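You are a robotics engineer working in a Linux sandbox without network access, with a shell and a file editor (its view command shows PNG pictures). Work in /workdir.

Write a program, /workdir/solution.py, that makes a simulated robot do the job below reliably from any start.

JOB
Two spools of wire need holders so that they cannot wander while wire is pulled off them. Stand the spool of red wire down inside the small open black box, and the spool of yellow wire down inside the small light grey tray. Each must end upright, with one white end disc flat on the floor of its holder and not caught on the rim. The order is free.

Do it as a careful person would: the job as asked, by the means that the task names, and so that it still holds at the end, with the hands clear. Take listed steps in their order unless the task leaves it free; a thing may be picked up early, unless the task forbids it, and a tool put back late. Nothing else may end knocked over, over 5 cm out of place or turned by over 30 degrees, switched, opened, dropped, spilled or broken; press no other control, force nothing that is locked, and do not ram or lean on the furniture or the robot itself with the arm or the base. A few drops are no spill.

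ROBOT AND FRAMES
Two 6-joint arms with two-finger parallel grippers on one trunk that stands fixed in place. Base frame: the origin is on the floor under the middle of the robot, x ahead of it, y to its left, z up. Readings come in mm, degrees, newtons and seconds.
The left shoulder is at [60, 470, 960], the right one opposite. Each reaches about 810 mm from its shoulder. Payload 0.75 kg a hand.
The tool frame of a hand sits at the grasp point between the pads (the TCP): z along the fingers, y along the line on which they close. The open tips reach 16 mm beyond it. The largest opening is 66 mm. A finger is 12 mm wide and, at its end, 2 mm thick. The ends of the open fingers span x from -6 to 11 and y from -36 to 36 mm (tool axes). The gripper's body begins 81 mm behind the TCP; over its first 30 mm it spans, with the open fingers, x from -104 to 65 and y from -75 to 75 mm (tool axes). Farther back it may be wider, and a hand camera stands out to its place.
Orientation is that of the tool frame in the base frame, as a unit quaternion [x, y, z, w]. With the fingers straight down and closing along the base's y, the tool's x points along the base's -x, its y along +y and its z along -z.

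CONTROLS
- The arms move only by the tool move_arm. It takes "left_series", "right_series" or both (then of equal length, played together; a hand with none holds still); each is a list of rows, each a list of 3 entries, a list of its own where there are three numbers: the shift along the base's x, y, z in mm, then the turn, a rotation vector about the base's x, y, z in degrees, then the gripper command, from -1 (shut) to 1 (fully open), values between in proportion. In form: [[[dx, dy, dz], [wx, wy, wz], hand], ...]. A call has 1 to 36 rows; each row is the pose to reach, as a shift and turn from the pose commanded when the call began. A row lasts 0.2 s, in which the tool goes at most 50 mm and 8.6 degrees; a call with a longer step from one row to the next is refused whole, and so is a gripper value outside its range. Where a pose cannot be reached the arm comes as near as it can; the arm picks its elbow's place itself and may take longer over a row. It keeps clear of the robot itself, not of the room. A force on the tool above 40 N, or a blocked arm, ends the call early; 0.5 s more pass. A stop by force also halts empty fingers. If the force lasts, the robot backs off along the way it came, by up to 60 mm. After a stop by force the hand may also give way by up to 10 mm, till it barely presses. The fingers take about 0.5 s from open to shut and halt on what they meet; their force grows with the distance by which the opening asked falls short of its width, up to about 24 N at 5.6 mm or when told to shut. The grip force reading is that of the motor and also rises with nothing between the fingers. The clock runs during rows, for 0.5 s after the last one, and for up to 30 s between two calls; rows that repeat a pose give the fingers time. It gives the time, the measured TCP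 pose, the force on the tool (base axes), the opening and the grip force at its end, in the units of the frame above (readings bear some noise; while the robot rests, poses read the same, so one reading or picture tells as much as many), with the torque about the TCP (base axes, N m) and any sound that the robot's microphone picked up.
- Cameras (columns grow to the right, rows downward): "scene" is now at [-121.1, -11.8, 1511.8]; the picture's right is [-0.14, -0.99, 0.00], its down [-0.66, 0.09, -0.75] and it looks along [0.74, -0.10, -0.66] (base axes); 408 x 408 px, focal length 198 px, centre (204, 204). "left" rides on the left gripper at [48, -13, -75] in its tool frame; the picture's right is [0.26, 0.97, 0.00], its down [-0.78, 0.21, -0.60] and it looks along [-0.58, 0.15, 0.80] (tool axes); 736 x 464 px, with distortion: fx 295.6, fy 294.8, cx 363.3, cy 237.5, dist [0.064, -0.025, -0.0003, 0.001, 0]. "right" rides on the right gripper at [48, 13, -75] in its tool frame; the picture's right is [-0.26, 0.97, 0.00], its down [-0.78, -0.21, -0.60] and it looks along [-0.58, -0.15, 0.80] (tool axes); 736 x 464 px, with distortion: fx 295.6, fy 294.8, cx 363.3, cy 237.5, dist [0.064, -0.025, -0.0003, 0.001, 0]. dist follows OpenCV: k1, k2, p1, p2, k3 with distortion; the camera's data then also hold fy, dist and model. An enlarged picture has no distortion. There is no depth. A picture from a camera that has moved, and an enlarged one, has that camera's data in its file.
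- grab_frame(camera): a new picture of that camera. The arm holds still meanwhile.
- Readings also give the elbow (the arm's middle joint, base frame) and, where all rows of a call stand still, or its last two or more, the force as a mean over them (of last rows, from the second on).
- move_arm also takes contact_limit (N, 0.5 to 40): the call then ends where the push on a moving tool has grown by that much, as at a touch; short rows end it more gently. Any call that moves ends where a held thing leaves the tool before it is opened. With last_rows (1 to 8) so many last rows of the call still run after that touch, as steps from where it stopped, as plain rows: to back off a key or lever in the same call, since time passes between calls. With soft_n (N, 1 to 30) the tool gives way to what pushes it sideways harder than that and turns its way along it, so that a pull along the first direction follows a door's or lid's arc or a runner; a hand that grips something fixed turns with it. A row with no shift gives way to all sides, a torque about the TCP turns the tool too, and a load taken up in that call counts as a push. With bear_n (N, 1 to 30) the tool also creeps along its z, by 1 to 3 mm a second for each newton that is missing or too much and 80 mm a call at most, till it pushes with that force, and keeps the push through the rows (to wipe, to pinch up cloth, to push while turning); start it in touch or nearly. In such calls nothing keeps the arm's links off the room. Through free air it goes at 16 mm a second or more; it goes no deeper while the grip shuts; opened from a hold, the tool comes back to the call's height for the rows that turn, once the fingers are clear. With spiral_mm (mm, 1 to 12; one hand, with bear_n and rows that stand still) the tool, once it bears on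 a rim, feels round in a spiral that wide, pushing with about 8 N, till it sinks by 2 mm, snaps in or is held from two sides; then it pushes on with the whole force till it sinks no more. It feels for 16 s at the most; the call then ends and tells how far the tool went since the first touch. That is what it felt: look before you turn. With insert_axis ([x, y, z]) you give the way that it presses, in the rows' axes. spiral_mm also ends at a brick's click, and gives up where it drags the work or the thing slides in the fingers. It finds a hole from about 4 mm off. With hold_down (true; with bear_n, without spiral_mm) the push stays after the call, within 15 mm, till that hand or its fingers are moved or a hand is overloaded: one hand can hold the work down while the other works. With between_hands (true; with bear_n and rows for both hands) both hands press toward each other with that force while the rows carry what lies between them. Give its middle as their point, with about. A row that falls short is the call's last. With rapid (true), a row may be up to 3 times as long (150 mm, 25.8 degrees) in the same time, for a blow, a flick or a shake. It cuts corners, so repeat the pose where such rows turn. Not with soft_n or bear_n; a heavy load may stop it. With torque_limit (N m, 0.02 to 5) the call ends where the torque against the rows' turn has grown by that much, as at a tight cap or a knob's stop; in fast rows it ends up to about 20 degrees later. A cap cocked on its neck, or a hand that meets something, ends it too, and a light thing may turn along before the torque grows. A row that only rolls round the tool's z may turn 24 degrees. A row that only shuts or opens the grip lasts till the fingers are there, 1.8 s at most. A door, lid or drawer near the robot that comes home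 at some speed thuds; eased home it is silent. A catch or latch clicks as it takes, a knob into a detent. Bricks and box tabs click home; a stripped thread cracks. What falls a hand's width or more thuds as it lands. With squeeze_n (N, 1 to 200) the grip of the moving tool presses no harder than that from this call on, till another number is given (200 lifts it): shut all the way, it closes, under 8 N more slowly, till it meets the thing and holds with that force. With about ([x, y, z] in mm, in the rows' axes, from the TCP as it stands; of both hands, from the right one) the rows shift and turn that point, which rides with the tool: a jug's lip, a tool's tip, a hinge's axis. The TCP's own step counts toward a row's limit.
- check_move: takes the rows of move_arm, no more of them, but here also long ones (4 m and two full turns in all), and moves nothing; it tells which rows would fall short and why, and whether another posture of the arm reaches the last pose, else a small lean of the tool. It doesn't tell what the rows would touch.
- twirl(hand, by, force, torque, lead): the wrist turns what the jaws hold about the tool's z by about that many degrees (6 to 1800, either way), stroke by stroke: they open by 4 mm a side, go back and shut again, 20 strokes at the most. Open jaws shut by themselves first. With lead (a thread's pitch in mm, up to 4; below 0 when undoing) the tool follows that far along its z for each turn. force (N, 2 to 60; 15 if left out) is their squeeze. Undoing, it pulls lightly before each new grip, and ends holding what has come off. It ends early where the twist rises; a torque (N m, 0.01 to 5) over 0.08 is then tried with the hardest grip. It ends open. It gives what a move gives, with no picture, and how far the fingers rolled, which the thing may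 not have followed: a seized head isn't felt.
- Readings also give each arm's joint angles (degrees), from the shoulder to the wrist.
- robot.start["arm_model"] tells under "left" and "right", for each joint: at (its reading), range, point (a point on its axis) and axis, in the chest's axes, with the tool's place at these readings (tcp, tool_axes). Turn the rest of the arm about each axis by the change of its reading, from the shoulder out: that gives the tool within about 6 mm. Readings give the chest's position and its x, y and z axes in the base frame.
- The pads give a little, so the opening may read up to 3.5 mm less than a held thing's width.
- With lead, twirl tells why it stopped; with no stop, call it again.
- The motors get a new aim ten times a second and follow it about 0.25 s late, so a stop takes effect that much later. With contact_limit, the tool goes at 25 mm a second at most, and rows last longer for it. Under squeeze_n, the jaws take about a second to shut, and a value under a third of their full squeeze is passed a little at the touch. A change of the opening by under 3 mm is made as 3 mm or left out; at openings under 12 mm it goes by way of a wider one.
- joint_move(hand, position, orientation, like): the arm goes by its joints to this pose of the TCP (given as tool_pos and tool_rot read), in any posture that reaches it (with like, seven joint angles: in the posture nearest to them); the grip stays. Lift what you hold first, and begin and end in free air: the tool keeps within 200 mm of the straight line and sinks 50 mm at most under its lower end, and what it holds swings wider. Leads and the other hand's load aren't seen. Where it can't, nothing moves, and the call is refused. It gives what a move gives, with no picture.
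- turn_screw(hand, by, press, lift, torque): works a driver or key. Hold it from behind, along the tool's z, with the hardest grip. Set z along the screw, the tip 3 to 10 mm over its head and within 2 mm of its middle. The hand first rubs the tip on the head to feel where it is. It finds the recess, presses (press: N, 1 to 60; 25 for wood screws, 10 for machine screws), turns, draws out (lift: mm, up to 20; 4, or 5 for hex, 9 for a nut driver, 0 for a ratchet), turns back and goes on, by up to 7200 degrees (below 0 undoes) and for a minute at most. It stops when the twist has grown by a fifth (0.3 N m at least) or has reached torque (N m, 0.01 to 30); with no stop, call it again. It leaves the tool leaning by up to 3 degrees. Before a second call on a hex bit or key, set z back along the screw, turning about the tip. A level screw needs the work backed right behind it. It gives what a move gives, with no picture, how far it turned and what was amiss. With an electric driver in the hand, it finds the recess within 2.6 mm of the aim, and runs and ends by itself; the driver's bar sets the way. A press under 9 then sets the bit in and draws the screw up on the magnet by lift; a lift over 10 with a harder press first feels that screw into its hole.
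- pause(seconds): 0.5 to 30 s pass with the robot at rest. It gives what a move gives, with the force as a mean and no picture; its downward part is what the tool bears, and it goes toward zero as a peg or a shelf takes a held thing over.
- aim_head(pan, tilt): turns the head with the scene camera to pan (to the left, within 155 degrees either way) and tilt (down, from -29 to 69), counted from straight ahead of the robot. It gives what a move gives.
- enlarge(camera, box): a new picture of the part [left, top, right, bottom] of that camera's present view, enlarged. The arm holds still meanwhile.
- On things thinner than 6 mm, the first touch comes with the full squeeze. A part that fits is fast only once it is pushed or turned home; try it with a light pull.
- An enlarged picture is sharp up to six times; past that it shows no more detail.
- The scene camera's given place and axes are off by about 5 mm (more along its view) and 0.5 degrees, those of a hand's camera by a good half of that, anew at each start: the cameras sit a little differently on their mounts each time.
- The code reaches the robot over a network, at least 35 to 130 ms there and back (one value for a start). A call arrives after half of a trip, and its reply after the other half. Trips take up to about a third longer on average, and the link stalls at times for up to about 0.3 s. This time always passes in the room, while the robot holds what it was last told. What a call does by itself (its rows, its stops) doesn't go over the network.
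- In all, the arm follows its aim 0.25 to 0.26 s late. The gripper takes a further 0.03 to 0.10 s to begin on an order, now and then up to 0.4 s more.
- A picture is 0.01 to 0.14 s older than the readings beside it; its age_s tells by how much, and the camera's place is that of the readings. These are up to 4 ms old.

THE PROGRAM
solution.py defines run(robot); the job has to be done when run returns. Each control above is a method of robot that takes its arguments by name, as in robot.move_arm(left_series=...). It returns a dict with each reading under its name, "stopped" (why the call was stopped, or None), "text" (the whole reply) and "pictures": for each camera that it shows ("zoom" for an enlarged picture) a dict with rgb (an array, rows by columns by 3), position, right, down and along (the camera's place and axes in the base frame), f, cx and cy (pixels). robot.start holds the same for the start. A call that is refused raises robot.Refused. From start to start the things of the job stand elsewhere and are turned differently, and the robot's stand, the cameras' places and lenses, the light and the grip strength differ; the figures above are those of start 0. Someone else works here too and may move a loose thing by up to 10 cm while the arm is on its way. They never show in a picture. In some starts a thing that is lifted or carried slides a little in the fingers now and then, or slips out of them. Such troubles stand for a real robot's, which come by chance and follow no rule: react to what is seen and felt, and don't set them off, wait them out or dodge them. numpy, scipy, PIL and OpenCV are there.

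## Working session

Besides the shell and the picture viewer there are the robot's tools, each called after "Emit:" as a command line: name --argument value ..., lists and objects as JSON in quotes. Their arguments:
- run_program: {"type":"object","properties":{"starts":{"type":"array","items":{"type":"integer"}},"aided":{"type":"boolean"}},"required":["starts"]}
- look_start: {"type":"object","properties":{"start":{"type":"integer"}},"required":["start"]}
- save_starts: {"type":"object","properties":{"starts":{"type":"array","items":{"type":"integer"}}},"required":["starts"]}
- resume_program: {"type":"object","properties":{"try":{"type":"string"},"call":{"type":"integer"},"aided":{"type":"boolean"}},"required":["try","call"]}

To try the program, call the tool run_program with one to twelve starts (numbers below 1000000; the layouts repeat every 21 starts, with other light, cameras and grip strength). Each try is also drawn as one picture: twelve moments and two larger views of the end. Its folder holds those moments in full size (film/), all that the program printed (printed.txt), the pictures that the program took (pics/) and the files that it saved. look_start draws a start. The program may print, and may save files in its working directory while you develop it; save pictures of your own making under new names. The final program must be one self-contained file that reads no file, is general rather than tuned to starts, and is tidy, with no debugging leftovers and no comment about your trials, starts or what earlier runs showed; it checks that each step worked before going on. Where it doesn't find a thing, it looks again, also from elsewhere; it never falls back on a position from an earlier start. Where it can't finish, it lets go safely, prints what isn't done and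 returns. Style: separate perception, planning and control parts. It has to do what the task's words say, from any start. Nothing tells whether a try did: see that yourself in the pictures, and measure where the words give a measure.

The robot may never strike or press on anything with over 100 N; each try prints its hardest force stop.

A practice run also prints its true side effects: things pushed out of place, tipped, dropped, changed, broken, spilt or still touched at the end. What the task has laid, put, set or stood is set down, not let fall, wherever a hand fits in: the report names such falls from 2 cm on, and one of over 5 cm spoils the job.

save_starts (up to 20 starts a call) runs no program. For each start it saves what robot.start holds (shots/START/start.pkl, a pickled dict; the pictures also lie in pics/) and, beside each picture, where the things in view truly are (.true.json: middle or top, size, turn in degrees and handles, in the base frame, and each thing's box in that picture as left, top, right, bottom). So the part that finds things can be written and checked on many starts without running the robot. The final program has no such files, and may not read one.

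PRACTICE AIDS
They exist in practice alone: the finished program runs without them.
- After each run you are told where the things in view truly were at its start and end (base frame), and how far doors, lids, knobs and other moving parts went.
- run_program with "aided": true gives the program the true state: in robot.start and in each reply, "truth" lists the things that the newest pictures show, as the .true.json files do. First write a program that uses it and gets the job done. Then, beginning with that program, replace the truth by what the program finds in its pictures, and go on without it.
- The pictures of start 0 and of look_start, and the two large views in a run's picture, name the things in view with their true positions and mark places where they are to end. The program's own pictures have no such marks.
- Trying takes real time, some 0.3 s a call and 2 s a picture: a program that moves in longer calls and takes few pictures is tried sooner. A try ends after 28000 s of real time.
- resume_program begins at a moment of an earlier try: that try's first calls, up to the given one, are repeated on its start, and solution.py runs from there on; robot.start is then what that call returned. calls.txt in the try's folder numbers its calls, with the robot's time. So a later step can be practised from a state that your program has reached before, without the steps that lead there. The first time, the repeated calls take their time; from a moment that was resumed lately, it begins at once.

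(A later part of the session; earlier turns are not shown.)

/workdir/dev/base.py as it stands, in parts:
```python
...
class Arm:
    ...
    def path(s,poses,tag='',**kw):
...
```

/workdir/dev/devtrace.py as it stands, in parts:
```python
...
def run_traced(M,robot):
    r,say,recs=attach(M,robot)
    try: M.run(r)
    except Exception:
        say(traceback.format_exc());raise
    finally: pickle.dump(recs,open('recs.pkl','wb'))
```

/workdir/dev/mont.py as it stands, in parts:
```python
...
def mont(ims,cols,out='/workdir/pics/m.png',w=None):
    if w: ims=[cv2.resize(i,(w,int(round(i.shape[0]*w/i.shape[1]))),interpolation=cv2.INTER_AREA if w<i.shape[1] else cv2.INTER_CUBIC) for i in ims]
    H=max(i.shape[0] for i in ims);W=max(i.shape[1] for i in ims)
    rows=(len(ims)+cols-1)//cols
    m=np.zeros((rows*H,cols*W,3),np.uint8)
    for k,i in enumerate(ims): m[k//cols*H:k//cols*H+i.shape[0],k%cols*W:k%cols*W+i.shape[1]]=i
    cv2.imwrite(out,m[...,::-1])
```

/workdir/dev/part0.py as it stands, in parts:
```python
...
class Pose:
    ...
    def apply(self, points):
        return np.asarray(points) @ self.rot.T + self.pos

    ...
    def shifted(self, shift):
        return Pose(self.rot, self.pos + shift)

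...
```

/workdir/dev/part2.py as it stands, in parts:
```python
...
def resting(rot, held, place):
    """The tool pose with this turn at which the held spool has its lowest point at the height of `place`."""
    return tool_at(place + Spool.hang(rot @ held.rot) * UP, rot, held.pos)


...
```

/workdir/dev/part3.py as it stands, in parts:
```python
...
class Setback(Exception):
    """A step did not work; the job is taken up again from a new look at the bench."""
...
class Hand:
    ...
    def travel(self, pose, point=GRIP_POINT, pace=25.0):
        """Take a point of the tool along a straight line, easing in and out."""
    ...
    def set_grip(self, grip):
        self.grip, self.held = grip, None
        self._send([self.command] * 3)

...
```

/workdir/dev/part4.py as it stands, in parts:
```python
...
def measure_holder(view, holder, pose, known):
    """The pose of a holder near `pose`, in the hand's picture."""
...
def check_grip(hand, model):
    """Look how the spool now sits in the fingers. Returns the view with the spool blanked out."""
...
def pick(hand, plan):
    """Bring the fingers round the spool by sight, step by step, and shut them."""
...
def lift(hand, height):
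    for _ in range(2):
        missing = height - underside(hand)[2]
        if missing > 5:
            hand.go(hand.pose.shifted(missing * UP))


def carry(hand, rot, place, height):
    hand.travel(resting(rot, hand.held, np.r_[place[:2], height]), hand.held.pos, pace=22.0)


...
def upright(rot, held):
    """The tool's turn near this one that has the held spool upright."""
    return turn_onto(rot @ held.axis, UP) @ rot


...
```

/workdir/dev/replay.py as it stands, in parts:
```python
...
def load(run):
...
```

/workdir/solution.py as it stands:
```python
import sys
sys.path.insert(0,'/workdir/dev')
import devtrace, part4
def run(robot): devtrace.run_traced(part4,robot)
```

Emit:
run_program --starts '[21,28,29,31,23,26]' --aided true

```text
start 21: the program ran to its end; ended at 93 s after 62 calls; force stops 0; side effects: none; picture: runs/010_start21/film.png
truly, at the start (base frame, mm): red wire spool middle [426.0, 179.0, 779.0], turned 85.0 degrees; antistatic box top [568.0, 145.0, 762.0], turned -142.0 degrees; yellow wire spool middle [510.0, 23.0, 779.0], turned 119.0 degrees; offcut tray top [528.0, -206.0, 762.0], turned -178.0 degrees; offcut tray middle [528.0, -206.0, 770.0], turned -178.0 degrees; antistatic box middle [568.0, 145.0, 775.0], turned -142.0 degrees; antistatic brush middle [670.0, -115.0, 773.0], turned -15.0 degrees; antistatic box lid middle [660.0, -230.0, 764.0], turned -90.0 degrees; index card middle [625.0, 285.0, 760.0], turned -90.0 degrees
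truly, at the end (base frame, mm): red wire spool middle [570.0, 143.0, 781.0], turned 94.0 degrees; antistatic box top [568.0, 145.0, 762.0], turned -142.0 degrees; yellow wire spool middle [531.0, -205.0, 781.0], turned 133.0 degrees; offcut tray top [528.0, -206.0, 762.0], turned -178.0 degrees; offcut tray middle [528.0, -206.0, 770.0], turned -178.0 degrees
truly, parts that move: flux remover spray trigger turns from 0 (shut) to 20 (open) degrees: -0 at the start, -0 to -0 on the way, -0 at the end
red spool in the black box: done
yellow spool in the grey tray: done

start 28: the program ran to its end; ended at 131 s after 88 calls; force stops 0; side effects: none; picture: runs/010_start28/film.png
truly, at the start (base frame, mm): red wire spool middle [456.0, 232.0, 779.0], turned 87.0 degrees; antistatic box top [391.0, 114.0, 762.0], turned -156.0 degrees; yellow wire spool middle [333.0, -61.0, 779.0], turned -81.0 degrees; offcut tray top [482.0, -92.0, 762.0], turned 41.0 degrees; offcut tray middle [482.0, -92.0, 770.0], turned 41.0 degrees; antistatic box middle [391.0, 114.0, 775.0], turned -156.0 degrees; antistatic brush middle [620.0, -65.0, 773.0], turned -15.0 degrees; antistatic box lid middle [610.0, -180.0, 764.0], turned -90.0 degrees; flux remover spray trigger middle [745.0, -46.0, 940.0], turned to -0.0 degrees (shut 0.0, open 20.0); green wire spool middle [665.0, 70.0, 779.0], turned -90.0 degrees; index card middle [575.0, 335.0, 760.0], turned -90.0 degrees; flux remover spray middle [755.0, -75.0, 872.0], turned -70.0 degrees
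truly, at the end (base frame, mm): red wire spool middle [391.0, 114.0, 781.0], turned 86.0 degrees; antistatic box top [391.0, 114.0, 762.0], turned -156.0 degrees; yellow wire spool middle [482.0, -91.0, 781.0], turned -89.0 degrees; offcut tray top [482.0, -92.0, 762.0], turned 41.0 degrees; antistatic box middle [391.0, 114.0, 775.0], turned -156.0 degrees; index card middle [575.0, 335.0, 760.0], turned -90.0 degrees; offcut tray middle [482.0, -92.0, 770.0], turned 41.0 degrees
truly, parts that move: flux remover spray trigger turns from 0 (shut) to 20 (open) degrees: -0 at the start, -0 to -0 on the way, -0 at the end
red spool: the spool is not where it was
red spool: stopped in row 6 (left hand): the held thing left the tool; the commanded pose is now the measured one
red spool in the black box: done
yellow spool in the grey tray: done

start 29: the program ran to its end; ended at 146 s after 103 calls; force stops 0; side effects: none; picture: runs/010_start29/film.png
truly, at the start (base frame, mm): red wire spool middle [392.0, 75.0, 779.0], turned 107.0 degrees; antistatic box top [543.0, 173.0, 762.0], turned -1.0 degrees; yellow wire spool middle [388.0, -79.0, 779.0], turned -140.0 degrees; offcut tray top [504.0, -32.0, 762.0], turned 79.0 degrees; antistatic box middle [543.0, 173.0, 775.0], turned -1.0 degrees; index card middle [575.0, 335.0, 760.0], turned -90.0 degrees; offcut tray middle [504.0, -32.0, 770.0], turned 79.0 degrees; cable offcut middle [443.0, 480.0, 762.0], turned -90.0 degrees; cable offcut middle [473.0, 480.0, 762.0], turned -90.0 degrees; ink pad middle [690.0, 235.0, 768.0], turned -90.0 degrees; rubber stamp middle [690.0, 350.0, 799.0], turned -90.0 degrees; antistatic box lid middle [610.0, -180.0, 764.0], turned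 -90.0 degrees; antistatic brush middle [620.0, -65.0, 773.0], turned -15.0 degrees; green wire spool middle [665.0, 70.0, 779.0], turned -90.0 degrees; flux remover spray trigger middle [745.0, -46.0, 940.0], turned to -0.0 degrees (shut 0.0, open 20.0)
truly, at the end (base frame, mm): red wire spool middle [541.0, 174.0, 781.0], turned 88.0 degrees; antistatic box top [543.0, 173.0, 762.0], turned -1.0 degrees; yellow wire spool middle [506.0, -31.0, 781.0], turned -154.0 degrees; offcut tray top [504.0, -32.0, 762.0], turned 79.0 degrees; index card middle [575.0, 335.0, 760.0], turned -90.0 degrees; antistatic box middle [543.0, 173.0, 775.0], turned -1.0 degrees
truly, parts that move: flux remover spray trigger turns from 0 (shut) to 20 (open) degrees: -0 at the start, -0 to -0 on the way, -0 at the end
yellow spool: stopped in row 7 (right hand): the held thing left the tool; the commanded pose is now the measured one
yellow spool: stopped in row 7 (right hand): the held thing left the tool; the commanded pose is now the measured one
red spool in the black box: done
yellow spool in the grey tray: done

start 31: the program ran to its end; ended at 92 s after 64 calls; force stops 0; side effects: none; picture: runs/010_start31/film.png
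truly, at the start (base frame, mm): red wire spool middle [281.0, 57.0, 779.0], turned -134.0 degrees; antistatic box top [486.0, 120.0, 762.0], turned 62.0 degrees; yellow wire spool middle [362.0, -111.0, 779.0], turned 100.0 degrees; offcut tray top [459.0, -23.0, 762.0], turned -80.0 degrees; offcut tray middle [459.0, -23.0, 770.0], turned -80.0 degrees; antistatic box lid middle [560.0, -180.0, 764.0], turned -90.0 degrees; antistatic brush middle [570.0, -65.0, 773.0], turned -15.0 degrees; flux remover spray trigger middle [695.0, -46.0, 940.0], turned to -0.0 degrees (shut 0.0, open 20.0); flux remover spray middle [705.0, -75.0, 872.0], turned -70.0 degrees; sponge middle [685.0, -185.0, 776.0]; antistatic box middle [486.0, 120.0, 775.0], turned 62.0 degrees; green wire spool middle [615.0, 70.0, 779.0], turned -90.0 degrees; green radio module middle [730.0, -10.0, 762.0], turned -87.0 degrees
truly, at the end (base frame, mm): red wire spool middle [487.0, 121.0, 781.0], turned -105.0 degrees; antistatic box top [486.0, 120.0, 762.0], turned 62.0 degrees; yellow wire spool middle [459.0, -22.0, 781.0], turned 100.0 degrees; offcut tray top [459.0, -23.0, 762.0], turned -80.0 degrees; index card middle [525.0, 335.0, 760.0], turned -90.0 degrees; antistatic box middle [486.0, 120.0, 775.0], turned 62.0 degrees; antistatic box lid middle [560.0, -180.0, 764.0], turned -90.0 degrees
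truly, parts that move: flux remover spray trigger turns from 0 (shut) to 20 (open) degrees: -0 at the start, -0 to -0 on the way, -0 at the end
red spool in the black box: done
yellow spool in the grey tray: done

start 23: the program ran to its end; ended at 140 s after 97 calls; force stops 0; side effects: none; picture: runs/010_start23/film.png
truly, at the start (base frame, mm): red wire spool middle [355.0, 170.0, 779.0], turned -48.0 degrees; antistatic box top [464.0, 87.0, 762.0], turned 70.0 degrees; yellow wire spool middle [271.0, -58.0, 779.0], turned 13.0 degrees; offcut tray top [454.0, -65.0, 762.0], turned -126.0 degrees; antistatic box middle [464.0, 87.0, 775.0], turned 70.0 degrees; index card middle [525.0, 285.0, 760.0], turned -90.0 degrees; offcut tray middle [454.0, -65.0, 770.0], turned -126.0 degrees; cable offcut middle [393.0, 430.0, 762.0], turned -90.0 degrees; cable offcut middle [423.0, 430.0, 762.0], turned -90.0 degrees; cable offcut middle [453.0, 430.0, 762.0], turned -90.0 degrees; ink pad middle [640.0, 185.0, 768.0], turned -90.0 degrees; rubber stamp middle [640.0, 300.0, 799.0], turned -90.0 degrees; antistatic brush middle [570.0, -115.0, 773.0], turned -15.0 degrees; antistatic box lid middle [560.0, -230.0, 764.0], turned -90.0 degrees; green wire spool middle [615.0, 20.0, 779.0], turned -90.0 degrees; flux remover spray trigger middle [694.0, -96.0, 940.0], turned to -0.0 degrees (shut 0.0, open 20.0)
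truly, at the end (base frame, mm): red wire spool middle [464.0, 88.0, 781.0], turned -41.0 degrees; antistatic box top [465.0, 86.0, 762.0], turned 70.0 degrees; yellow wire spool middle [455.0, -65.0, 781.0], turned -7.0 degrees; offcut tray top [454.0, -65.0, 762.0], turned -126.0 degrees; index card middle [525.0, 285.0, 760.0], turned -90.0 degrees; antistatic box lid middle [560.0, -230.0, 764.0], turned -90.0 degrees; antistatic box middle [465.0, 86.0, 775.0], turned 70.0 degrees; offcut tray middle [454.0, -65.0, 770.0], turned -126.0 degrees
truly, parts that move: flux remover spray trigger turns from 0 (shut) to 20 (open) degrees: -0 at the start, -0 to -0 on the way, -0 at the end
red spool: stopped in row 7 (left hand): the held thing left the tool; the commanded pose is now the measured one
yellow spool: stopped in row 7 (right hand): the held thing left the tool; the commanded pose is now the measured one
red spool in the black box: done
yellow spool in the grey tray: done

start 26: the program ran to its end; ended at 87 s after 59 calls; force stops 0; side effects: none; picture: runs/010_start26/film.png
truly, at the start (base frame, mm): red wire spool middle [351.0, 152.0, 779.0], turned -90.0 degrees; antistatic box top [529.0, 136.0, 762.0], turned 167.0 degrees; yellow wire spool middle [307.0, -149.0, 779.0], turned 137.0 degrees; offcut tray top [490.0, -142.0, 762.0], turned -176.0 degrees; offcut tray middle [490.0, -142.0, 770.0], turned -176.0 degrees; antistatic box middle [529.0, 136.0, 775.0], turned 167.0 degrees; index card middle [575.0, 285.0, 760.0], turned -90.0 degrees; cable offcut middle [443.0, 430.0, 762.0], turned -90.0 degrees; cable offcut middle [473.0, 430.0, 762.0], turned -90.0 degrees; antistatic brush middle [620.0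, -115.0, 773.0], turned -15.0 degrees; antistatic box lid middle [610.0, -230.0, 764.0], turned -90.0 degrees; ink pad middle [690.0, 185.0, 768.0], turned -90.0 degrees; rubber stamp middle [690.0, 300.0, 799.0], turned -90.0 degrees; green wire spool middle [665.0, 20.0, 779.0], turned -90.0 degrees; flux remover spray trigger middle [744.0, -96.0, 940.0], turned to -0.0 degrees (shut 0.0, open 20.0)
truly, at the end (base frame, mm): red wire spool middle [528.0, 135.0, 781.0], turned -120.0 degrees; antistatic box top [529.0, 136.0, 762.0], turned 167.0 degrees; yellow wire spool middle [492.0, -141.0, 781.0], turned 114.0 degrees; offcut tray top [490.0, -142.0, 762.0], turned -176.0 degrees; offcut tray middle [490.0, -142.0, 770.0], turned -176.0 degrees; index card middle [575.0, 285.0, 760.0], turned -90.0 degrees; antistatic box middle [529.0, 136.0, 775.0], turned 167.0 degrees
truly, parts that move: flux remover spray trigger turns from 0 (shut) to 20 (open) degrees: -0 at the start, -0 to -0 on the way, -0 at the end
red spool in the black box: done
yellow spool in the grey tray: done
```

```bash
cd /workdir/dev; python3 summ.py 010
```

```text
== 010_start21 end [62 91.2] sc
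  7 plan red left True [565.6 146.3 790. ] lean 10 gc 0.0 cost 6.92 | picks 4 gap 54.7 | pl 4 touch 3.0 2.17 | seated [ 0. 1.2 -27. ] 1.44
  35 plan yellow right True [ 527.6 -204.5 780. ] lean 30 gc 0.0 cost 24.08 | picks 4 gap 54.7 | pl 3 touch 3.0 1.33 | seated [ 2.8 0.4 -16.8] 0.44
  minsup {'spoolSpool': (0.78, 125, '62'), 'fitSpool': (0.66, 102, '37'), 'heldSpool': (0.88, 111, '49'), 'fitHolder': (0.65, 68, '31')}
== 010_start23 end [97 138.0] s
  7 plan red left True [452. 87.7 790. ] lean 0 gc 0.0 cost 0.33 | picks 4 gap 55.1 | 17 !! move_arm ['stopped in row 7 (left hand): the held thing left the tool; the commanded po
  24 plan yellow right True [442.4 -63.6 780. ] lean 0 gc 0.0 cost 0.2 | picks 4 gap 54.3 | 34 !! move_arm ['stopped in row 7 (right hand): the held thing left the tool; the commanded p
  41 plan red left True [452. 87.6 790. ] lean 0 gc 0.0 cost 0.28 | picks 4 gap 55.1 | pl 3 touch 3.0 0.6 | seated [ 0.8 1.8 -27.1] 1.03
  68 plan yellow right True [442.4 -63.6 780. ] lean 0 gc 0.0 cost 0.21 | picks 4 gap 54.3 | pl 3 touch 3.0 -0.6 touch 7.0 -0.9 | seated [ 0.2 -0.5 -17.1] 1.09
  minsup {'spoolSpool': (0.08, 11, '66'), 'fitSpool': (0.94, 119, '63'), 'heldSpool': (0.95, 107, '79'), 'fitHolder': (0.83, 52, '81')}
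== 010_start26 end [59 85.6] sc
  7 plan red left True [533.6 136.5 790. ] lean 5 gc 0.0 cost 5.98 | picks 4 gap 55.2 | pl 3 touch 3.0 0.58 | seated [ 0.8 0.3 -26.1] 1.38
  33 plan yellow right True [ 497.7 -146. 780. ] lean 0 gc 0.0 cost 0.19 | picks 4 gap 54.8 | pl 3 touch 3.0 1.13 | seated [ 2.4 0.6 -17.5] 0.47
  minsup {'spoolSpool': (0.84, 133, '58'), 'fitSpool': (0.98, 123, '55'), 'heldSpool': (0.9, 100, '46'), 'fitHolder': (0.91, 100, '29')}
== 010_start28 end [88 130.1] s
  7 plan red left True [401.5 116.1 790. ] lean 0 gc 0.0 cost 0.26 | 11 fit NONE
  17 plan yellow right True [490.6 -92.6 780. ] lean 0 gc 0.0 cost 0.14 | picks 5 gap 54.8 | pl 3 touch 3.0 -0.13 | seated [ 0.8 0.6 -17.7] 0.66
  44 plan red left True [401.4 116. 790. ] lean 0 gc 0.0 cost 0.33 | picks 4 gap 54.4 | 54 !! move_arm ['stopped in row 6 (left hand): the held thing left the tool; the commanded po
  61 plan red left True [401.4 116. 790. ] lean 0 gc 0.0 cost 0.34 | picks 4 gap 54.4 | pl 3 touch 3.0 -0.05 | seated [ 0.2 -0.1 -27.6] 0.23
  minsup {'spoolSpool': (0.85, 134, '44'), 'fitSpool': (0.94, 117, '40'), 'heldSpool': (0.9, 101, '31'), 'fitHolder': (0.98, 43, '31')}
== 010_start29 end [103 144.3] 
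  7 plan red left True [531. 168.7 790. ] lean 0 gc 0.0 cost 2.17 | picks 5 gap 54.6 | pl 5 touch 3.0 0.54 | seated [ -1.9 1. -26.8] 0.45
  39 plan yellow right True [492.8 -34.7 780. ] lean 15 gc 0.0 cost 9.89 | picks 4 gap 55.2 | 49 !! move_arm ['stopped in row 7 (right hand): the held thing left the tool; the commanded p
  56 plan yellow right True [492.8 -34.8 780. ] lean 15 gc 0.0 cost 9.71 | picks 4 gap 55.2 | 68 !! move_arm ['stopped in row 7 (right hand): the held thing left the tool; the commanded p
  75 plan yellow right True [492.6 -34.9 780. ] lean 15 gc 0.0 cost 9.68 | picks 5 gap 54.3 | pl 3 touch 3.0 1.03 | seated [ 1.1 -2.2 -16.8] 0.82
  minsup {'spoolSpool': (0.82, 130, '103'), 'fitSpool': (0.7, 89, '9'), 'heldSpool': (0.84, 106, '90'), 'fitHolder': (0.91, 69, '90')}
== 010_start31 end [64 90.2] sc
  7 plan red left True [490.6 123.8 790. ] lean 0 gc 0.0 cost 0.87 | picks 4 gap 54.2 | pl 5 touch 3.0 1.52 | seated [ 1.7 0. -26.8] 0.46
  37 plan yellow right True [462. -18.6 780. ] lean 10 gc 0.0 cost 6.21 | picks 4 gap 54.6 | pl 3 touch 3.0 0.58 | seated [ 1.3 -0.9 -17.5] 0.43
  minsup {'spoolSpool': (0.84, 131, '64'), 'fitSpool': (0.99, 124, '13'), 'heldSpool': (0.91, 111, '50'), 'fitHolder': (0.74, 50, '20')}
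```

```bash
cd /workdir/dev; cat > harness.py <<'E'
"""dev only: lets the spool fall at a chosen offset from a holder, to practise the recovery"""
import json,os,numpy as np,fcntl
def take():
    with open('/workdir/dev/scen.json','r+') as f:
        fcntl.flock(f,fcntl.LOCK_EX)
        L=json.load(f);s=L.pop(0) if L else None
        f.seek(0);f.truncate();json.dump(L,f)
    return s
def install(M):
    s=take();print('cwd',os.getcwd(),'scenario',s)
    if not s: return
    st={'done':False};ms=M.move_spool;pj=M.plan_job
    def plan_job(arms,scene,colour):
        st['scene']=scene
        if not st['done'] and colour!=s['colour']: return None
        if st['done'] and s.get('only',True) and colour!=s['colour']: return None
        return pj(arms,scene,colour)
    def move_spool(hand,plan,*a):
        if st['done']: return ms(hand,plan,*a)
        M.pick(hand,plan)
        h=M.BENCH_Z+s.get('h',46);M.lift(hand,h);M.check_grip(hand,M.SPOOLS[plan.colour])
        name=s.get('over',plan.colour);holder=M.HOLDERS[name];pose=st['scene'].holders[name]
        rot=M.upright(plan.rot,hand.held)
        M.carry(hand,rot,pose.pos,h)
        pose=M.measure_holder(M.check_grip(hand,M.SPOOLS[plan.colour]),holder,pose,False)
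        p=pose.apply([*s['off'],0.0]);p[2]=h
        hand.go(M.resting(rot,hand.held,p),hand.held.pos)
        held=hand.held;hand.set_grip(M.OPEN);st['done']=True
        hand.travel(hand.pose.shifted(40*M.UP))
        raise M.Setback('HARNESS drop')
    M.plan_job=plan_job;M.move_spool=move_spool
E
cat > wrapper_h.py <<'E'
import sys
sys.path.insert(0,'/workdir/dev')
import devtrace, part4, harness
def run(robot):
    harness.install(part4)
    devtrace.run_traced(part4,robot)
E
cp wrapper_h.py ../solution.py
echo '[{"colour":"red","off":[0,14]},{"colour":"red","off":[30,0]},{"colour":"red","off":[0,-36]},{"colour":"yellow","off":[0,20]},{"colour":"yellow","off":[-48,0]},{"colour":"red","off":[-50,10]}]' > scen.json
```

```text
(no output)
```

Emit:
run_program --starts '[22,24,27,46,51,47]' --aided true

```text
start 22: the program ran to its end; ended at 193 s after 125 calls; force stops 0; side effects: spool red tipped; picture: runs/011_start22/film.png
truly, at the start (base frame, mm): red wire spool middle [348.0, 184.0, 779.0], turned -88.0 degrees; antistatic box top [510.0, 219.0, 762.0], turned 27.0 degrees; yellow wire spool middle [323.0, -40.0, 779.0], turned 57.0 degrees; offcut tray top [487.0, -85.0, 762.0], turned 76.0 degrees; offcut tray middle [487.0, -85.0, 770.0], turned 76.0 degrees; antistatic box middle [510.0, 219.0, 775.0], turned 27.0 degrees; index card middle [575.0, 335.0, 760.0], turned -90.0 degrees; antistatic brush middle [620.0, -65.0, 773.0], turned -15.0 degrees
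truly, at the end (base frame, mm): red wire spool middle [508.0, 216.0, 781.0], turned -145.0 degrees; antistatic box top [508.0, 216.0, 762.0], turned 27.0 degrees; yellow wire spool middle [323.0, -40.0, 779.0], turned 57.0 degrees; offcut tray top [487.0, -85.0, 762.0], turned 76.0 degrees; antistatic box middle [508.0, 216.0, 775.0], turned 27.0 degrees; index card middle [575.0, 335.0, 760.0], turned -90.0 degrees
truly, parts that move: flux remover spray trigger turns from 0 (shut) to 20 (open) degrees: -0 at the start, -0 to -0 on the way, -0 at the end
cwd /workdir/runs/011_start22 scenario {'colour': 'red', 'off': [30, 0]}
red spool: HARNESS drop
red spool: stopped in row 7 (left hand): the held thing left the tool; the commanded pose is now the measured one
red spool: the spool is not where it was
red spool: stopped in row 11 (left hand): the held thing left the tool; the commanded pose is now the measured one
red spool in the black box: done
yellow spool in the grey tray: NOT done

start 24: the program ran to its end; ended at 148 s after 94 calls; force stops 0; side effects: spool red tipped; picture: runs/011_start24/film.png
truly, at the start (base frame, mm): red wire spool middle [351.0, 206.0, 779.0], turned 8.0 degrees; antistatic box top [474.0, 152.0, 762.0], turned -34.0 degrees; yellow wire spool middle [322.0, -32.0, 779.0], turned -76.0 degrees; offcut tray top [417.0, -138.0, 762.0], turned 16.0 degrees; offcut tray middle [417.0, -138.0, 770.0], turned 16.0 degrees; antistatic box middle [474.0, 152.0, 775.0], turned -34.0 degrees; antistatic brush middle [570.0, -65.0, 773.0], turned -15.0 degrees; antistatic box lid middle [560.0, -180.0, 764.0], turned -90.0 degrees; flux remover spray trigger middle [695.0, -46.0, 940.0], turned to -0.0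 degrees (shut 0.0, open 20.0); green wire spool middle [615.0, 70.0, 779.0], turned -90.0 degrees; index card middle [525.0, 335.0, 760.0], turned -90.0 degrees; flux remover spray middle [705.0, -75.0, 872.0], turned -70.0 degrees; sponge middle [685.0, -185.0, 776.0]; ink pad middle [640.0, 235.0, 768.0], turned -90.0 degrees; cable offcut middle [393.0, 480.0, 762.0], turned -90.0 degrees; cable offcut middle [423.0, 480.0, 762.0], turned -90.0 degrees
truly, at the end (base frame, mm): red wire spool middle [475.0, 152.0, 781.0], turned -43.0 degrees; antistatic box top [474.0, 152.0, 762.0], turned -34.0 degrees; yellow wire spool middle [322.0, -32.0, 779.0], turned -76.0 degrees; offcut tray top [417.0, -138.0, 762.0], turned 16.0 degrees; index card middle [525.0, 335.0, 760.0], turned -90.0 degrees; offcut tray middle [417.0, -138.0, 770.0], turned 16.0 degrees; antistatic box middle [474.0, 152.0, 775.0], turned -34.0 degrees; antistatic box lid middle [560.0, -180.0, 764.0], turned -90.0 degrees; rubber stamp middle [640.0, 350.0, 799.0], turned -90.0 degrees
truly, parts that move: flux remover spray trigger turns from 0 (shut) to 20 (open) degrees: -0 at the start, -0 to -0 on the way, -0 at the end
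cwd /workdir/runs/011_start24 scenario {'colour': 'red', 'off': [-50, 10]}
red spool: HARNESS drop
red spool: stopped in row 6 (left hand): the held thing left the tool; the commanded pose is now the measured one
red spool in the black box: done
yellow spool in the grey tray: NOT done

start 27: the program ran to its end; ended at 457 s after 230 calls; force stops 0; side effects: spool red tipped; picture: runs/011_start27/film.png
truly, at the start (base frame, mm): red wire spool middle [334.0, 41.0, 779.0], turned 4.0 degrees; antistatic box top [429.0, 115.0, 762.0], turned 68.0 degrees; yellow wire spool middle [252.0, -48.0, 779.0], turned 149.0 degrees; offcut tray top [376.0, -198.0, 762.0], turned 75.0 degrees; offcut tray middle [376.0, -198.0, 770.0], turned 75.0 degrees; antistatic box middle [429.0, 115.0, 775.0], turned 68.0 degrees; antistatic brush middle [570.0, -115.0, 773.0], turned -15.0 degrees; antistatic box lid middle [560.0, -230.0, 764.0], turned -90.0 degrees; flux remover spray trigger middle [694.0, -96.0, 940.0], turned to -0.0 degrees (shut 0.0, open 20.0); flux remover spray middle [705.0, -125.0, 872.0], turned -70.0 degrees; green wire spool middle [615.0, 20.0, 779.0], turned -90.0 degrees; sponge middle [685.0, -235.0, 776.0]; index card middle [525.0, 285.0, 760.0], turned -90.0 degrees; ink pad middle [640.0, 185.0, 768.0], turned -90.0 degrees; green radio module middle [730.0, -60.0, 762.0], turned -87.0 degrees; cable offcut middle [393.0, 430.0, 762.0], turned -90.0 degrees
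truly, at the end (base frame, mm): red wire spool middle [331.0, 154.0, 787.0], turned 128.0 degrees; antistatic box top [433.0, 113.0, 762.0], turned 68.0 degrees; yellow wire spool middle [252.0, -48.0, 779.0], turned 149.0 degrees; offcut tray top [376.0, -198.0, 762.0], turned 75.0 degrees; cable offcut middle [423.0, 430.0, 762.0], turned -90.0 degrees; cable offcut middle [453.0, 430.0, 762.0], turned -90.0 degrees; offcut tray middle [376.0, -198.0, 770.0], turned 75.0 degrees; index card middle [525.0, 285.0, 760.0], turned -90.0 degrees; antistatic box middle [433.0, 113.0, 775.0], turned 68.0 degrees; antistatic box lid middle [560.0, -230.0, 764.0], turned -90.0 degrees
truly, parts that move: flux remover spray trigger turns from 0 (shut) to 20 (open) degrees: -0 at the start, -0 to -0 on the way, -0 at the end
cwd /workdir/runs/011_start27 scenario {'colour': 'red', 'off': [0, 14]}
red spool: the spool is not where it was
red spool: HARNESS drop
red spool: stopped in row 7 (left hand): the held thing left the tool; the commanded pose is now the measured one
red spool: the spool is not where it was
red spool: the spool is not where it was
red spool: the spool is not where it was
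red spool: the spool is not where it was
red spool: the spool is not where it was
red spool: the spool is not where it was
red spool: the spool is not where it was
red spool: the spool is not where it was
red spool: the spool is not where it was
red spool: the spool is not where it was
red spool in the black box: NOT done
yellow spool in the grey tray: NOT done

start 46: the program ran to its end; ended at 179 s after 115 calls; force stops 0; side effects: spool yellow tipped; picture: runs/011_start46/film.png
truly, at the start (base frame, mm): red wire spool middle [358.0, 163.0, 779.0], turned -74.0 degrees; antistatic box top [364.0, 45.0, 762.0], turned 23.0 degrees; yellow wire spool middle [314.0, -173.0, 779.0], turned -38.0 degrees; offcut tray top [444.0, -82.0, 762.0], turned 1.0 degrees; antistatic box middle [364.0, 45.0, 775.0], turned 23.0 degrees; offcut tray middle [444.0, -82.0, 770.0], turned 1.0 degrees; antistatic brush middle [570.0, -115.0, 773.0], turned -15.0 degrees; antistatic box lid middle [560.0, -230.0, 764.0], turned -90.0 degrees; index card middle [525.0, 285.0, 760.0], turned -90.0 degrees; flux remover spray trigger middle [695.0, -96.0, 940.0], turned to -0.0 degrees (shut 0.0, open 20.0); green wire spool middle [615.0, 20.0, 779.0], turned -90.0 degrees; ink pad middle [640.0, 185.0, 768.0], turned -90.0 degrees; cable offcut middle [393.0, 430.0, 762.0], turned -90.0 degrees; cable offcut middle [423.0, 430.0, 762.0], turned -90.0 degrees; flux remover spray middle [705.0, -125.0, 872.0], turned -70.0 degrees; rubber stamp middle [640.0, 300.0, 799.0], turned -90.0 degrees
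truly, at the end (base frame, mm): red wire spool middle [358.0, 163.0, 779.0], turned -74.0 degrees; antistatic box top [364.0, 45.0, 762.0], turned 23.0 degrees; yellow wire spool middle [445.0, -85.0, 781.0], turned 165.0 degrees; offcut tray top [444.0, -87.0, 762.0], turned 1.0 degrees; cable offcut middle [393.0, 430.0, 762.0], turned -90.0 degrees; cable offcut middle [423.0, 430.0, 762.0], turned -90.0 degrees; index card middle [525.0, 285.0, 760.0], turned -90.0 degrees; antistatic box lid middle [560.0, -230.0, 764.0], turned -90.0 degrees; antistatic box middle [364.0, 45.0, 775.0], turned 23.0 degrees; offcut tray middle [444.0, -87.0, 770.0], turned 1.0 degrees
truly, parts that move: flux remover spray trigger turns from 0 (shut) to 20 (open) degrees: -0 at the start, -0 to -0 on the way, -0 at the end
cwd /workdir/runs/011_start46 scenario {'colour': 'yellow', 'off': [0, 20]}
yellow spool: the spool is not where it was
yellow spool: HARNESS drop
yellow spool: the spool has slipped
red spool in the black box: NOT done
yellow spool in the grey tray: done

start 51: the program ran to its end; ended at 185 s after 123 calls; force stops 0; side effects: none; picture: runs/011_start51/film.png
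truly, at the start (base frame, mm): red wire spool middle [348.0, 153.0, 779.0], turned -53.0 degrees; antistatic box top [454.0, 93.0, 762.0], turned -174.0 degrees; yellow wire spool middle [412.0, -73.0, 779.0], turned -57.0 degrees; offcut tray top [487.0, -179.0, 762.0], turned 74.0 degrees; offcut tray middle [487.0, -179.0, 770.0], turned 74.0 degrees; antistatic box middle [454.0, 93.0, 775.0], turned -174.0 degrees; index card middle [575.0, 285.0, 760.0], turned -90.0 degrees; antistatic brush middle [620.0, -115.0, 773.0], turned -15.0 degrees; cable offcut middle [443.0, 430.0, 762.0], turned -90.0 degrees; antistatic box lid middle [610.0, -230.0, 764.0], turned -90.0 degrees; cable offcut middle [473.0, 430.0, 762.0], turned -90.0 degrees; cable offcut middle [503.0, 430.0, 762.0], turned -90.0 degrees; ink pad middle [690.0, 185.0, 768.0], turned -90.0 degrees; green wire spool middle [665.0, 20.0, 779.0], turned -90.0 degrees; rubber stamp middle [690.0, 300.0, 799.0], turned -90.0 degrees; flux remover spray trigger middle [745.0, -96.0, 940.0], turned to -0.0 degrees (shut 0.0, open 20.0)
truly, at the end (base frame, mm): red wire spool middle [348.0, 153.0, 779.0], turned -53.0 degrees; antistatic box top [454.0, 93.0, 762.0], turned -174.0 degrees; yellow wire spool middle [489.0, -172.0, 781.0], turned -19.0 degrees; offcut tray top [488.0, -172.0, 762.0], turned 74.0 degrees; cable offcut middle [443.0, 430.0, 762.0], turned -90.0 degrees; cable offcut middle [473.0, 430.0, 762.0], turned -90.0 degrees; cable offcut middle [503.0, 430.0, 762.0], turned -90.0 degrees; offcut tray middle [488.0, -172.0, 770.0], turned 74.0 degrees; index card middle [575.0, 285.0, 760.0], turned -90.0 degrees; antistatic box middle [454.0, 93.0, 775.0], turned -174.0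 degrees
truly, parts that move: flux remover spray trigger turns from 0 (shut) to 20 (open) degrees: -0 at the start, -0 to -0 on the way, -0 at the end
cwd /workdir/runs/011_start51 scenario {'colour': 'yellow', 'off': [-48, 0]}
yellow spool: the spool is not where it was
yellow spool: stopped in row 7 (right hand): the held thing left the tool; the commanded pose is now the measured one
yellow spool: HARNESS drop
yellow spool: stopped in row 7 (right hand): the held thing left the tool; the commanded pose is now the measured one
red spool in the black box: NOT done
yellow spool in the grey tray: done

start 47: the program ran to its end; ended at 100 s after 66 calls; force stops 0; side effects: spool red tipped; picture: runs/011_start47/film.png
truly, at the start (base frame, mm): red wire spool middle [351.0, 152.0, 779.0], turned -90.0 degrees; antistatic box top [529.0, 136.0, 762.0], turned 167.0 degrees; yellow wire spool middle [307.0, -149.0, 779.0], turned 137.0 degrees; offcut tray top [490.0, -142.0, 762.0], turned -176.0 degrees; antistatic box middle [529.0, 136.0, 775.0], turned 167.0 degrees; offcut tray middle [490.0, -142.0, 770.0], turned -176.0 degrees; index card middle [575.0, 285.0, 760.0], turned -90.0 degrees; antistatic box lid middle [610.0, -230.0, 764.0], turned -90.0 degrees; antistatic brush middle [620.0, -115.0, 773.0], turned -15.0 degrees; cable offcut middle [443.0, 430.0, 762.0], turned -90.0 degrees; cable offcut middle [473.0, 430.0, 762.0], turned -90.0 degrees; ink pad middle [690.0, 185.0, 768.0], turned -90.0 degrees; green wire spool middle [665.0, 20.0, 779.0], turned -90.0 degrees; rubber stamp middle [690.0, 300.0, 799.0], turned -90.0 degrees; flux remover spray trigger middle [744.0, -96.0, 940.0], turned to -0.0 degrees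 (shut 0.0, open 20.0); flux remover spray middle [755.0, -125.0, 872.0], turned -70.0 degrees
truly, at the end (base frame, mm): red wire spool middle [506.0, 253.0, 788.0], turned 169.0 degrees; antistatic box top [529.0, 135.0, 762.0], turned 166.0 degrees; yellow wire spool middle [307.0, -149.0, 779.0], turned 137.0 degrees; offcut tray top [490.0, -142.0, 762.0], turned -176.0 degrees; cable offcut middle [443.0, 430.0, 762.0], turned -90.0 degrees; cable offcut middle [473.0, 430.0, 762.0], turned -90.0 degrees; cable offcut middle [503.0, 430.0, 762.0], turned -90.0 degrees; offcut tray middle [490.0, -142.0, 770.0], turned -176.0 degrees; index card middle [575.0, 287.0, 760.0], turned -90.0 degrees; antistatic box middle [529.0, 135.0, 775.0], turned 166.0 degrees
truly, parts that move: flux remover spray trigger turns from 0 (shut) to 20 (open) degrees: -0 at the start, -0 to -0 on the way, -0 at the end
cwd /workdir/runs/011_start47 scenario {'colour': 'red', 'off': [0, -36]}
red spool: HARNESS drop
red spool in the black box: NOT done
yellow spool in the grey tray: NOT done
```

```bash
cd /workdir/dev; python3 summ.py 011 | cut -c1-260; for r in 22 24 46 51 47 27; do echo == $r; grep TRUTH ../runs/011_start$r/log.txt | cut -c1-200 | uniq -f2 | head -12; done
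```

```text
== 011_start22 end [125 191.3] 
  7 plan red left True [507.2 216.5 790. ] lean 0 gc 0.0 cost 0.56 | picks 4 gap 55.0
  29 plan red left False [382. 172. 760.] lean 10 gc 12.0 cost 34.58 | picks 4 gap 54.5 touch 3.0 -0.41
  50 plan red left True [504.4 215.6 790. ] lean 0 gc 0.0 cost 0.44 | picks 4 gap 54.2 | 60 !! move_arm ['stopped in row 7 (left hand): the held thing left the tool; the commanded po
  67 plan red left True [504.4 215.6 790. ] lean 0 gc 0.0 cost 0.38 | 71 fit NONE
  77 plan red left True [504.4 215.6 790. ] lean 0 gc 0.0 cost 0.5 | picks 5 gap 55.2 | 89 !! move_arm ['stopped in row 11 (left hand): the held thing left the tool; the commanded p
  96 plan red left True [505.6 213.3 790. ] lean 0 gc 12.0 cost 31.97 | picks 5 gap 54.8 | pl 3 touch 3.0 -0.73 touch 7.0 -0.63 | seated [ 0.8 -0.1 -27.7] 0.61
  minsup {'spoolSpool': (0.84, 139, '95'), 'fitSpool': (0.98, 121, '98'), 'heldSpool': (0.92, 104, '18'), 'fitHolder': (0.98, 60, '113')}
== 011_start24 end [94 146.8] s
  7 plan red left True [477.9 149. 790. ] lean 0 gc 0.0 cost 3.51 | picks 4 gap 54.4
  29 plan red left False [350. 104. 760.] lean -50 gc 12.0 cost 72.61 | picks 4 gap 55.4 touch 3.0 4.19
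  51 plan red left True [477.9 148.9 790. ] lean 0 gc 0.0 cost 3.63 | picks 4 gap 54.4 | 61 !! move_arm ['stopped in row 6 (left hand): the held thing left the tool; the commanded po
  68 plan red left True [477.9 148.9 790. ] lean 0 gc 0.0 cost 3.62 | picks 4 gap 54.4 | pl 3 touch 3.0 0.17 | seated [ -1. -0.4 -26.6] 0.61
  minsup {'spoolSpool': (0.73, 119, '28'), 'fitSpool': (0.66, 81, '37'), 'heldSpool': (0.62, 66, '41'), 'fitHolder': (0.99, 71, '85')}
== 011_start27 end [230 455.6] 
  7 plan red left True [436.1 116.9 790. ] lean 0 gc 0.0 cost 0.44 | 11 fit NONE
  17 plan red left True [436.1 116.9 790. ] lean 0 gc 0.0 cost 0.31 | picks 5 gap 54.7
  61 plan red left False [330. 156. 760.] lean 0.0 gc 70.0 cost 106.62 | picks 4 gap 37.4 | 71 !! move_arm ['stopped in row 7 (left hand): the held thing left the tool; the commanded po
  106 plan red left False [330. 152. 760.] lean 0.0 gc 70.0 cost 75.05 | picks 4 gap 37.8 touch 3.0 -0.63 touch 7.0 -1.36
  128 plan red left False [378. 280. 760.] lean -50 gc 0.0 cost 48.44 | 132 fit NONE
  138 plan red left False [378. 280. 760.] lean -50 gc 0.0 cost 48.17 | 142 fit NONE
  148 plan red left False [378. 280. 760.] lean -50 gc 0.0 cost 48.24 | 152 fit NONE
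  158 plan red left False [378. 280. 760.] lean -50 gc 0.0 cost 48.63 | 162 fit NONE
  168 plan red left False [378. 280. 760.] lean -50 gc 0.0 cost 48.44 | 172 fit NONE
  178 plan red left False [378. 280. 760.] lean -50 gc 0.0 cost 48.5 | 182 fit NONE
  189 plan red left False [378. 280. 760.] lean -50 gc 0.0 cost 48.49 | 193 fit NONE
  199 plan red left False [378. 280. 760.] lean -50 gc 0.0 cost 48.17 | 203 fit NONE
  210 plan red left False [378. 280. 760.] lean -50 gc 0.0 cost 48.27 | 214 fit NONE
  220 plan red left False [374. 280. 760.] lean -50 gc 0.0 cost 48.78 | 224 fit NONE
  minsup {'spoolSpool': (0.02, 2, '100'), 'fitSpool': (0.58, 71, '108'), 'heldSpool': (0.86, 80, '117'), 'fitHolder': (1.0, 83, '30')}
== 011_start46 end [115 177.2] 
  7 plan yellow right True [436.4 -80.4 780. ] lean 0 gc 0.0 cost 0.27 | 11 fit NONE
  17 plan yellow right True [436.6 -80.2 780. ] lean 0 gc 0.0 cost 0.24 | picks 5 gap 54.2
  40 plan yellow right False [ 314. -120. 760.] lean 0.0 gc 70.0 cost 73.07 | picks 4 gap 37.8 touch 3.0 -0.16
  63 plan yellow right False [ 430. -208. 760.] lean -50 gc 0.0 cost 48.12 | picks 6 gap 54.2 touch 3.0 0.54
  88 plan yellow right True [436.3 -84.8 780. ] lean 0 gc 0.0 cost 0.23 | picks 4 gap 54.9 | pl 3 touch 3.0 0.55 | seated [ 1. 1.6 -17.5] 0.47
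  minsup {'spoolSpool': (0.32, 42, '62'), 'fitSpool': (0.53, 64, '71'), 'heldSpool': (0.54, 57, '78'), 'fitHolder': (0.98, 56, '105')}
== 011_start47 end [66 100.4] s
  8 plan red left True [527.4 124.3 790. ] lean 5 gc 0.0 cost 5.87 | picks 5 gap 55.2
  minsup {'spoolSpool': (0.0, 0, '56'), 'fitSpool': (0.76, 96, '10'), 'heldSpool': (0.98, 114, '23'), 'fitHolder': (1.0, 50, '23')}
== 011_start51 end [123 183.4] 
  7 plan yellow right True [ 486.8 -192.5 780. ] lean 0 gc 0.0 cost 0.21 | 11 fit NONE
  17 plan yellow right True [ 486.9 -192.5 780. ] lean 0 gc 0.0 cost 0.18 | picks 5 gap 54.5 | 27 !! move_arm ['stopped in row 7 (right hand): the held thing left the tool; the commanded p
  34 plan yellow right True [ 486.9 -192.5 780. ] lean 0 gc 0.0 cost 0.3 | picks 4 gap 54.9
  57 plan yellow right False [ 366. -184. 760.] lean 0 gc 0.0 cost 11.48 | picks 4 gap 54.4 touch 3.0 0.36
  78 plan yellow right True [ 488.1 -185.5 780. ] lean 0 gc 0.0 cost 0.15 | picks 4 gap 54.5 | 90 !! move_arm ['stopped in row 7 (right hand): the held thing left the tool; the commanded p
  97 plan yellow right True [ 487.8 -185.5 780. ] lean 0 gc 0.0 cost 0.57 | picks 4 gap 54.6 | pl 3 touch 3.0 0.67 | seated [ 0.5 -0.7 -17.2] 0.25
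  minsup {'spoolSpool': (0.11, 14, '56'), 'fitSpool': (0.87, 109, '105'), 'heldSpool': (0.72, 83, '68'), 'fitHolder': (0.98, 64, '114')}
== 22
[5 9.4] TRUTH [('redool', [348.0, 184.0, 779.0], 0, -88.0), ('yelool', [323.0, -40.0, 779.0], 0, 57.0), ('antbox', [510.0, 219.0, 775.0], 0, 27.0)]
[27 42.7] TRUTH [('redool', [490.0, 212.0, 794.0], 140, -56.0), ('yelool', [323.0, -40.0, 779.0], 0, 57.0), ('antbox', [508.0, 218.0, 775.0], 0, 27.0)]
[48 80.8] TRUTH [('redool', [382.0, 173.0, 779.0], 180, -119.0), ('yelool', [323.0, -40.0, 779.0], 0, 57.0), ('antbox', [507.0, 218.0, 775.0], 0, 27.0)]
[65 106.8] TRUTH [('redool', [389.0, 179.0, 779.0], 180, -119.0), ('yelool', [323.0, -40.0, 779.0], 0, 57.0), ('antbox', [507.0, 218.0, 775.0], 0, 27.0)]
[75 123.1] TRUTH [('redool', [393.0, 264.0, 779.0], 180, -119.0), ('yelool', [323.0, -40.0, 779.0], 0, 57.0), ('antbox', [507.0, 218.0, 775.0], 0, 27.0)]
[94 152.5] TRUTH [('redool', [500.0, 214.0, 781.0], 180, -139.0), ('yelool', [323.0, -40.0, 779.0], 0, 57.0), ('antbox', [508.0, 216.0, 775.0], 0, 27.0)]
[123 191.3] TRUTH [('redool', [508.0, 216.0, 781.0], 180, -145.0), ('yelool', [323.0, -40.0, 779.0], 0, 57.0), ('antbox', [508.0, 216.0, 775.0], 0, 27.0)]
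== 24
[5 8.2] TRUTH [('redool', [351.0, 206.0, 779.0], 0, 8.0), ('yelool', [322.0, -32.0, 779.0], 0, -76.0), ('offray', [417.0, -138.0, 770.0], 0, 16.0), ('antbox', [474.0, 152.0, 775.0], 0, -34.0)]
[27 43.5] TRUTH [('redool', [517.0, 19.0, 788.0], 90, 61.0), ('yelool', [322.0, -32.0, 779.0], 0, -76.0), ('offray', [417.0, -138.0, 770.0], 0, 16.0), ('antbox', [474.0, 152.0, 775.0], 0, -34.0)]
[49 83.0] TRUTH [('redool', [343.0, 109.0, 779.0], 180, 1.0), ('yelool', [322.0, -32.0, 779.0], 0, -76.0), ('offray', [417.0, -138.0, 770.0], 0, 16.0), ('antbox', [474.0, 152.0, 775.0], 0, -34.0)]
[66 108.9] TRUTH [('redool', [342.0, 108.0, 779.0], 180, -2.0), ('yelool', [322.0, -32.0, 779.0], 0, -76.0), ('offray', [417.0, -138.0, 770.0], 0, 16.0), ('antbox', [474.0, 152.0, 775.0], 0, -34.0)]
[92 146.8] TRUTH [('redool', [475.0, 152.0, 781.0], 180, -43.0), ('yelool', [322.0, -32.0, 779.0], 0, -76.0), ('offray', [417.0, -138.0, 770.0], 0, 16.0), ('antbox', [474.0, 152.0, 775.0], 0, -34.0)]
== 46
== 51
[5 7.8] TRUTH [('redool', [348.0, 153.0, 779.0], 0, -53.0), ('yelool', [412.0, -73.0, 779.0], 0, -57.0), ('offray', [487.0, -179.0, 770.0], 0, 74.0), ('antbox', [454.0, 93.0, 775.0], 0, -174.0)]
[15 25.8] TRUTH [('redool', [348.0, 153.0, 779.0], 0, -53.0), ('yelool', [362.0, -120.0, 779.0], 0, -57.0), ('offray', [487.0, -179.0, 770.0], 0, 74.0), ('antbox', [454.0, 93.0, 775.0], 0, -174.0)]
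[32 53.4] TRUTH [('redool', [348.0, 153.0, 779.0], 0, -53.0), ('yelool', [347.0, -113.0, 779.0], 0, -61.0), ('offray', [487.0, -179.0, 770.0], 0, 74.0), ('antbox', [454.0, 93.0, 775.0], 0, -174.0)]
[54 85.5] TRUTH [('redool', [348.0, 153.0, 779.0], 0, -53.0), ('yelool', [476.0, -237.0, 790.0], 30, -71.0), ('offray', [488.0, -173.0, 770.0], 0, 74.0), ('antbox', [454.0, 93.0, 775.0], 0, -174.0)]
[76 119.7] TRUTH [('redool', [348.0, 153.0, 779.0], 0, -53.0), ('yelool', [366.0, -180.0, 779.0], 0, -14.0), ('offray', [488.0, -172.0, 770.0], 0, 74.0), ('antbox', [454.0, 93.0, 775.0], 0, -174.0)]
[95 147.8] TRUTH [('redool', [348.0, 153.0, 779.0], 0, -53.0), ('yelool', [415.0, -186.0, 779.0], 0, -25.0), ('offray', [488.0, -172.0, 770.0], 0, 74.0), ('antbox', [454.0, 93.0, 775.0], 0, -174.0)]
[121 183.4] TRUTH [('redool', [348.0, 153.0, 779.0], 0, -53.0), ('yelool', [489.0, -172.0, 781.0], 0, -19.0), ('offray', [488.0, -172.0, 770.0], 0, 74.0), ('antbox', [454.0, 93.0, 775.0], 0, -174.0)]
== 47
[5 7.9] TRUTH [('redool', [351.0, 152.0, 779.0], 0, -90.0), ('yelool', [307.0, -149.0, 779.0], 0, 137.0), ('offray', [490.0, -142.0, 770.0], 0, -176.0), ('antbox', [529.0, 136.0, 775.0], 0, 167.0)]
[30 47.0] TRUTH [('redool', [506.0, 253.0, 788.0], 90, 169.0), ('yelool', [307.0, -149.0, 779.0], 0, 137.0), ('offray', [490.0, -142.0, 770.0], 0, -176.0), ('antbox', [529.0, 135.0, 775.0], 0, 166.0)]
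== 27
[5 9.1] TRUTH [('redool', [334.0, 41.0, 779.0], 0, 4.0), ('yelool', [252.0, -48.0, 779.0], 0, 149.0), ('offray', [376.0, -198.0, 770.0], 0, 75.0), ('antbox', [429.0, 115.0, 775.0], 0, 68.0)]
[15 27.0] TRUTH [('redool', [263.0, 107.0, 779.0], 0, 9.0), ('yelool', [252.0, -48.0, 779.0], 0, 149.0), ('offray', [376.0, -198.0, 770.0], 0, 75.0), ('antbox', [429.0, 115.0, 775.0], 0, 68.0)]
[37 60.3] TRUTH [('redool', [442.0, 109.0, 790.0], 90, 68.0), ('yelool', [252.0, -48.0, 779.0], 0, 149.0), ('offray', [376.0, -198.0, 770.0], 0, 75.0), ('antbox', [432.0, 114.0, 775.0], 0, 69.0)]
[76 118.9] TRUTH [('redool', [439.0, 101.0, 790.0], 90, 68.0), ('yelool', [252.0, -48.0, 779.0], 0, 149.0), ('offray', [376.0, -198.0, 770.0], 0, 75.0), ('antbox', [432.0, 114.0, 775.0], 0, 68.0)]
[126 200.1] TRUTH [('redool', [331.0, 154.0, 787.0], 90, 128.0), ('yelool', [252.0, -48.0, 779.0], 0, 149.0), ('offray', [376.0, -198.0, 770.0], 0, 75.0), ('antbox', [433.0, 113.0, 775.0], 0, 68.0)]
```

```bash
cd /workdir/dev; ls ../runs/011_start24/pics | grep png | tr '\n' ' '; cat mont.py; cat ../runs/011_start24/calls.txt | cut -c1-60 | sed -n 5,16p
```

```text
000_left.png 000_right.png 000_scene.png 002_scene.png 006_zoom.png 007_zoom.png 008_zoom.png 011_left.png 013_left.png 015_left.png 018_left.png 021_left.png 024_left.png 033_zoom.png 034_zoom.png 035_zoom.png 038_left.png 040_left.png 042_left.png 045_left.png 050_left.png 053_left.png 061_zoom.png 062_zoom.png 063_zoom.png 066_left.png 068_left.png 070_left.png 073_left.png 082_zoom.png 083_zoom.png 084_zoom.png 087_left.png 089_left.png 091_left.png 094_left.png 097_left.png 100_left.png 102_left.png 104_left.png 110_left.png 113_zoom.png 114_zoom.png 115_zoom.png import cv2,numpy as np
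def mont(ims,cols,out='/workdir/pics/m.png',w=None):
    if w: ims=[cv2.resize(i,(w,int(round(i.shape[0]*w/i.shape[1]))),interpolation=cv2.INTER_AREA if w<i.shape[1] else cv2.INTER_CUBIC) for i in ims]
    H=max(i.shape[0] for i in ims);W=max(i.shape[1] for i in ims)
    rows=(len(ims)+cols-1)//cols
    m=np.zeros((rows*H,cols*W,3),np.uint8)
    for k,i in enumerate(ims): m[k//cols*H:k//cols*H+i.shape[0],k%cols*W:k%cols*W+i.shape[1]]=i
    cv2.imwrite(out,m[...,::-1])
5 8.3 s enlarge
6 9.0 s enlarge
7 9.8 s enlarge
8 14.9 s move_arm
9 15.0 s grab_frame
10 17.2 s move_arm
11 17.2 s grab_frame
12 19.3 s move_arm
13 19.4 s grab_frame
14 21.2 s move_arm
15 21.3 s grab_frame
16 22.7 s move_arm
```

```bash
cd /workdir/dev; python3 - <<'E'
import cv2
from mont import mont
P='/workdir/runs/011_start24/pics/'
ims=[cv2.imread(P+f)[...,::-1] for f in ('013_left.png','068_left.png','089_left.png','042_left.png')]
ims=[i[60:400,180:560] for i in ims]
ims+=[cv2.imread(P+f)[...,::-1] for f in ('007_zoom.png','062_zoom.png')]
ims[4]=ims[4][110:290,110:310];ims[5]=ims[5][110:290,110:310]
mont(ims,3,w=520)
E
```

```text
(no output)
```

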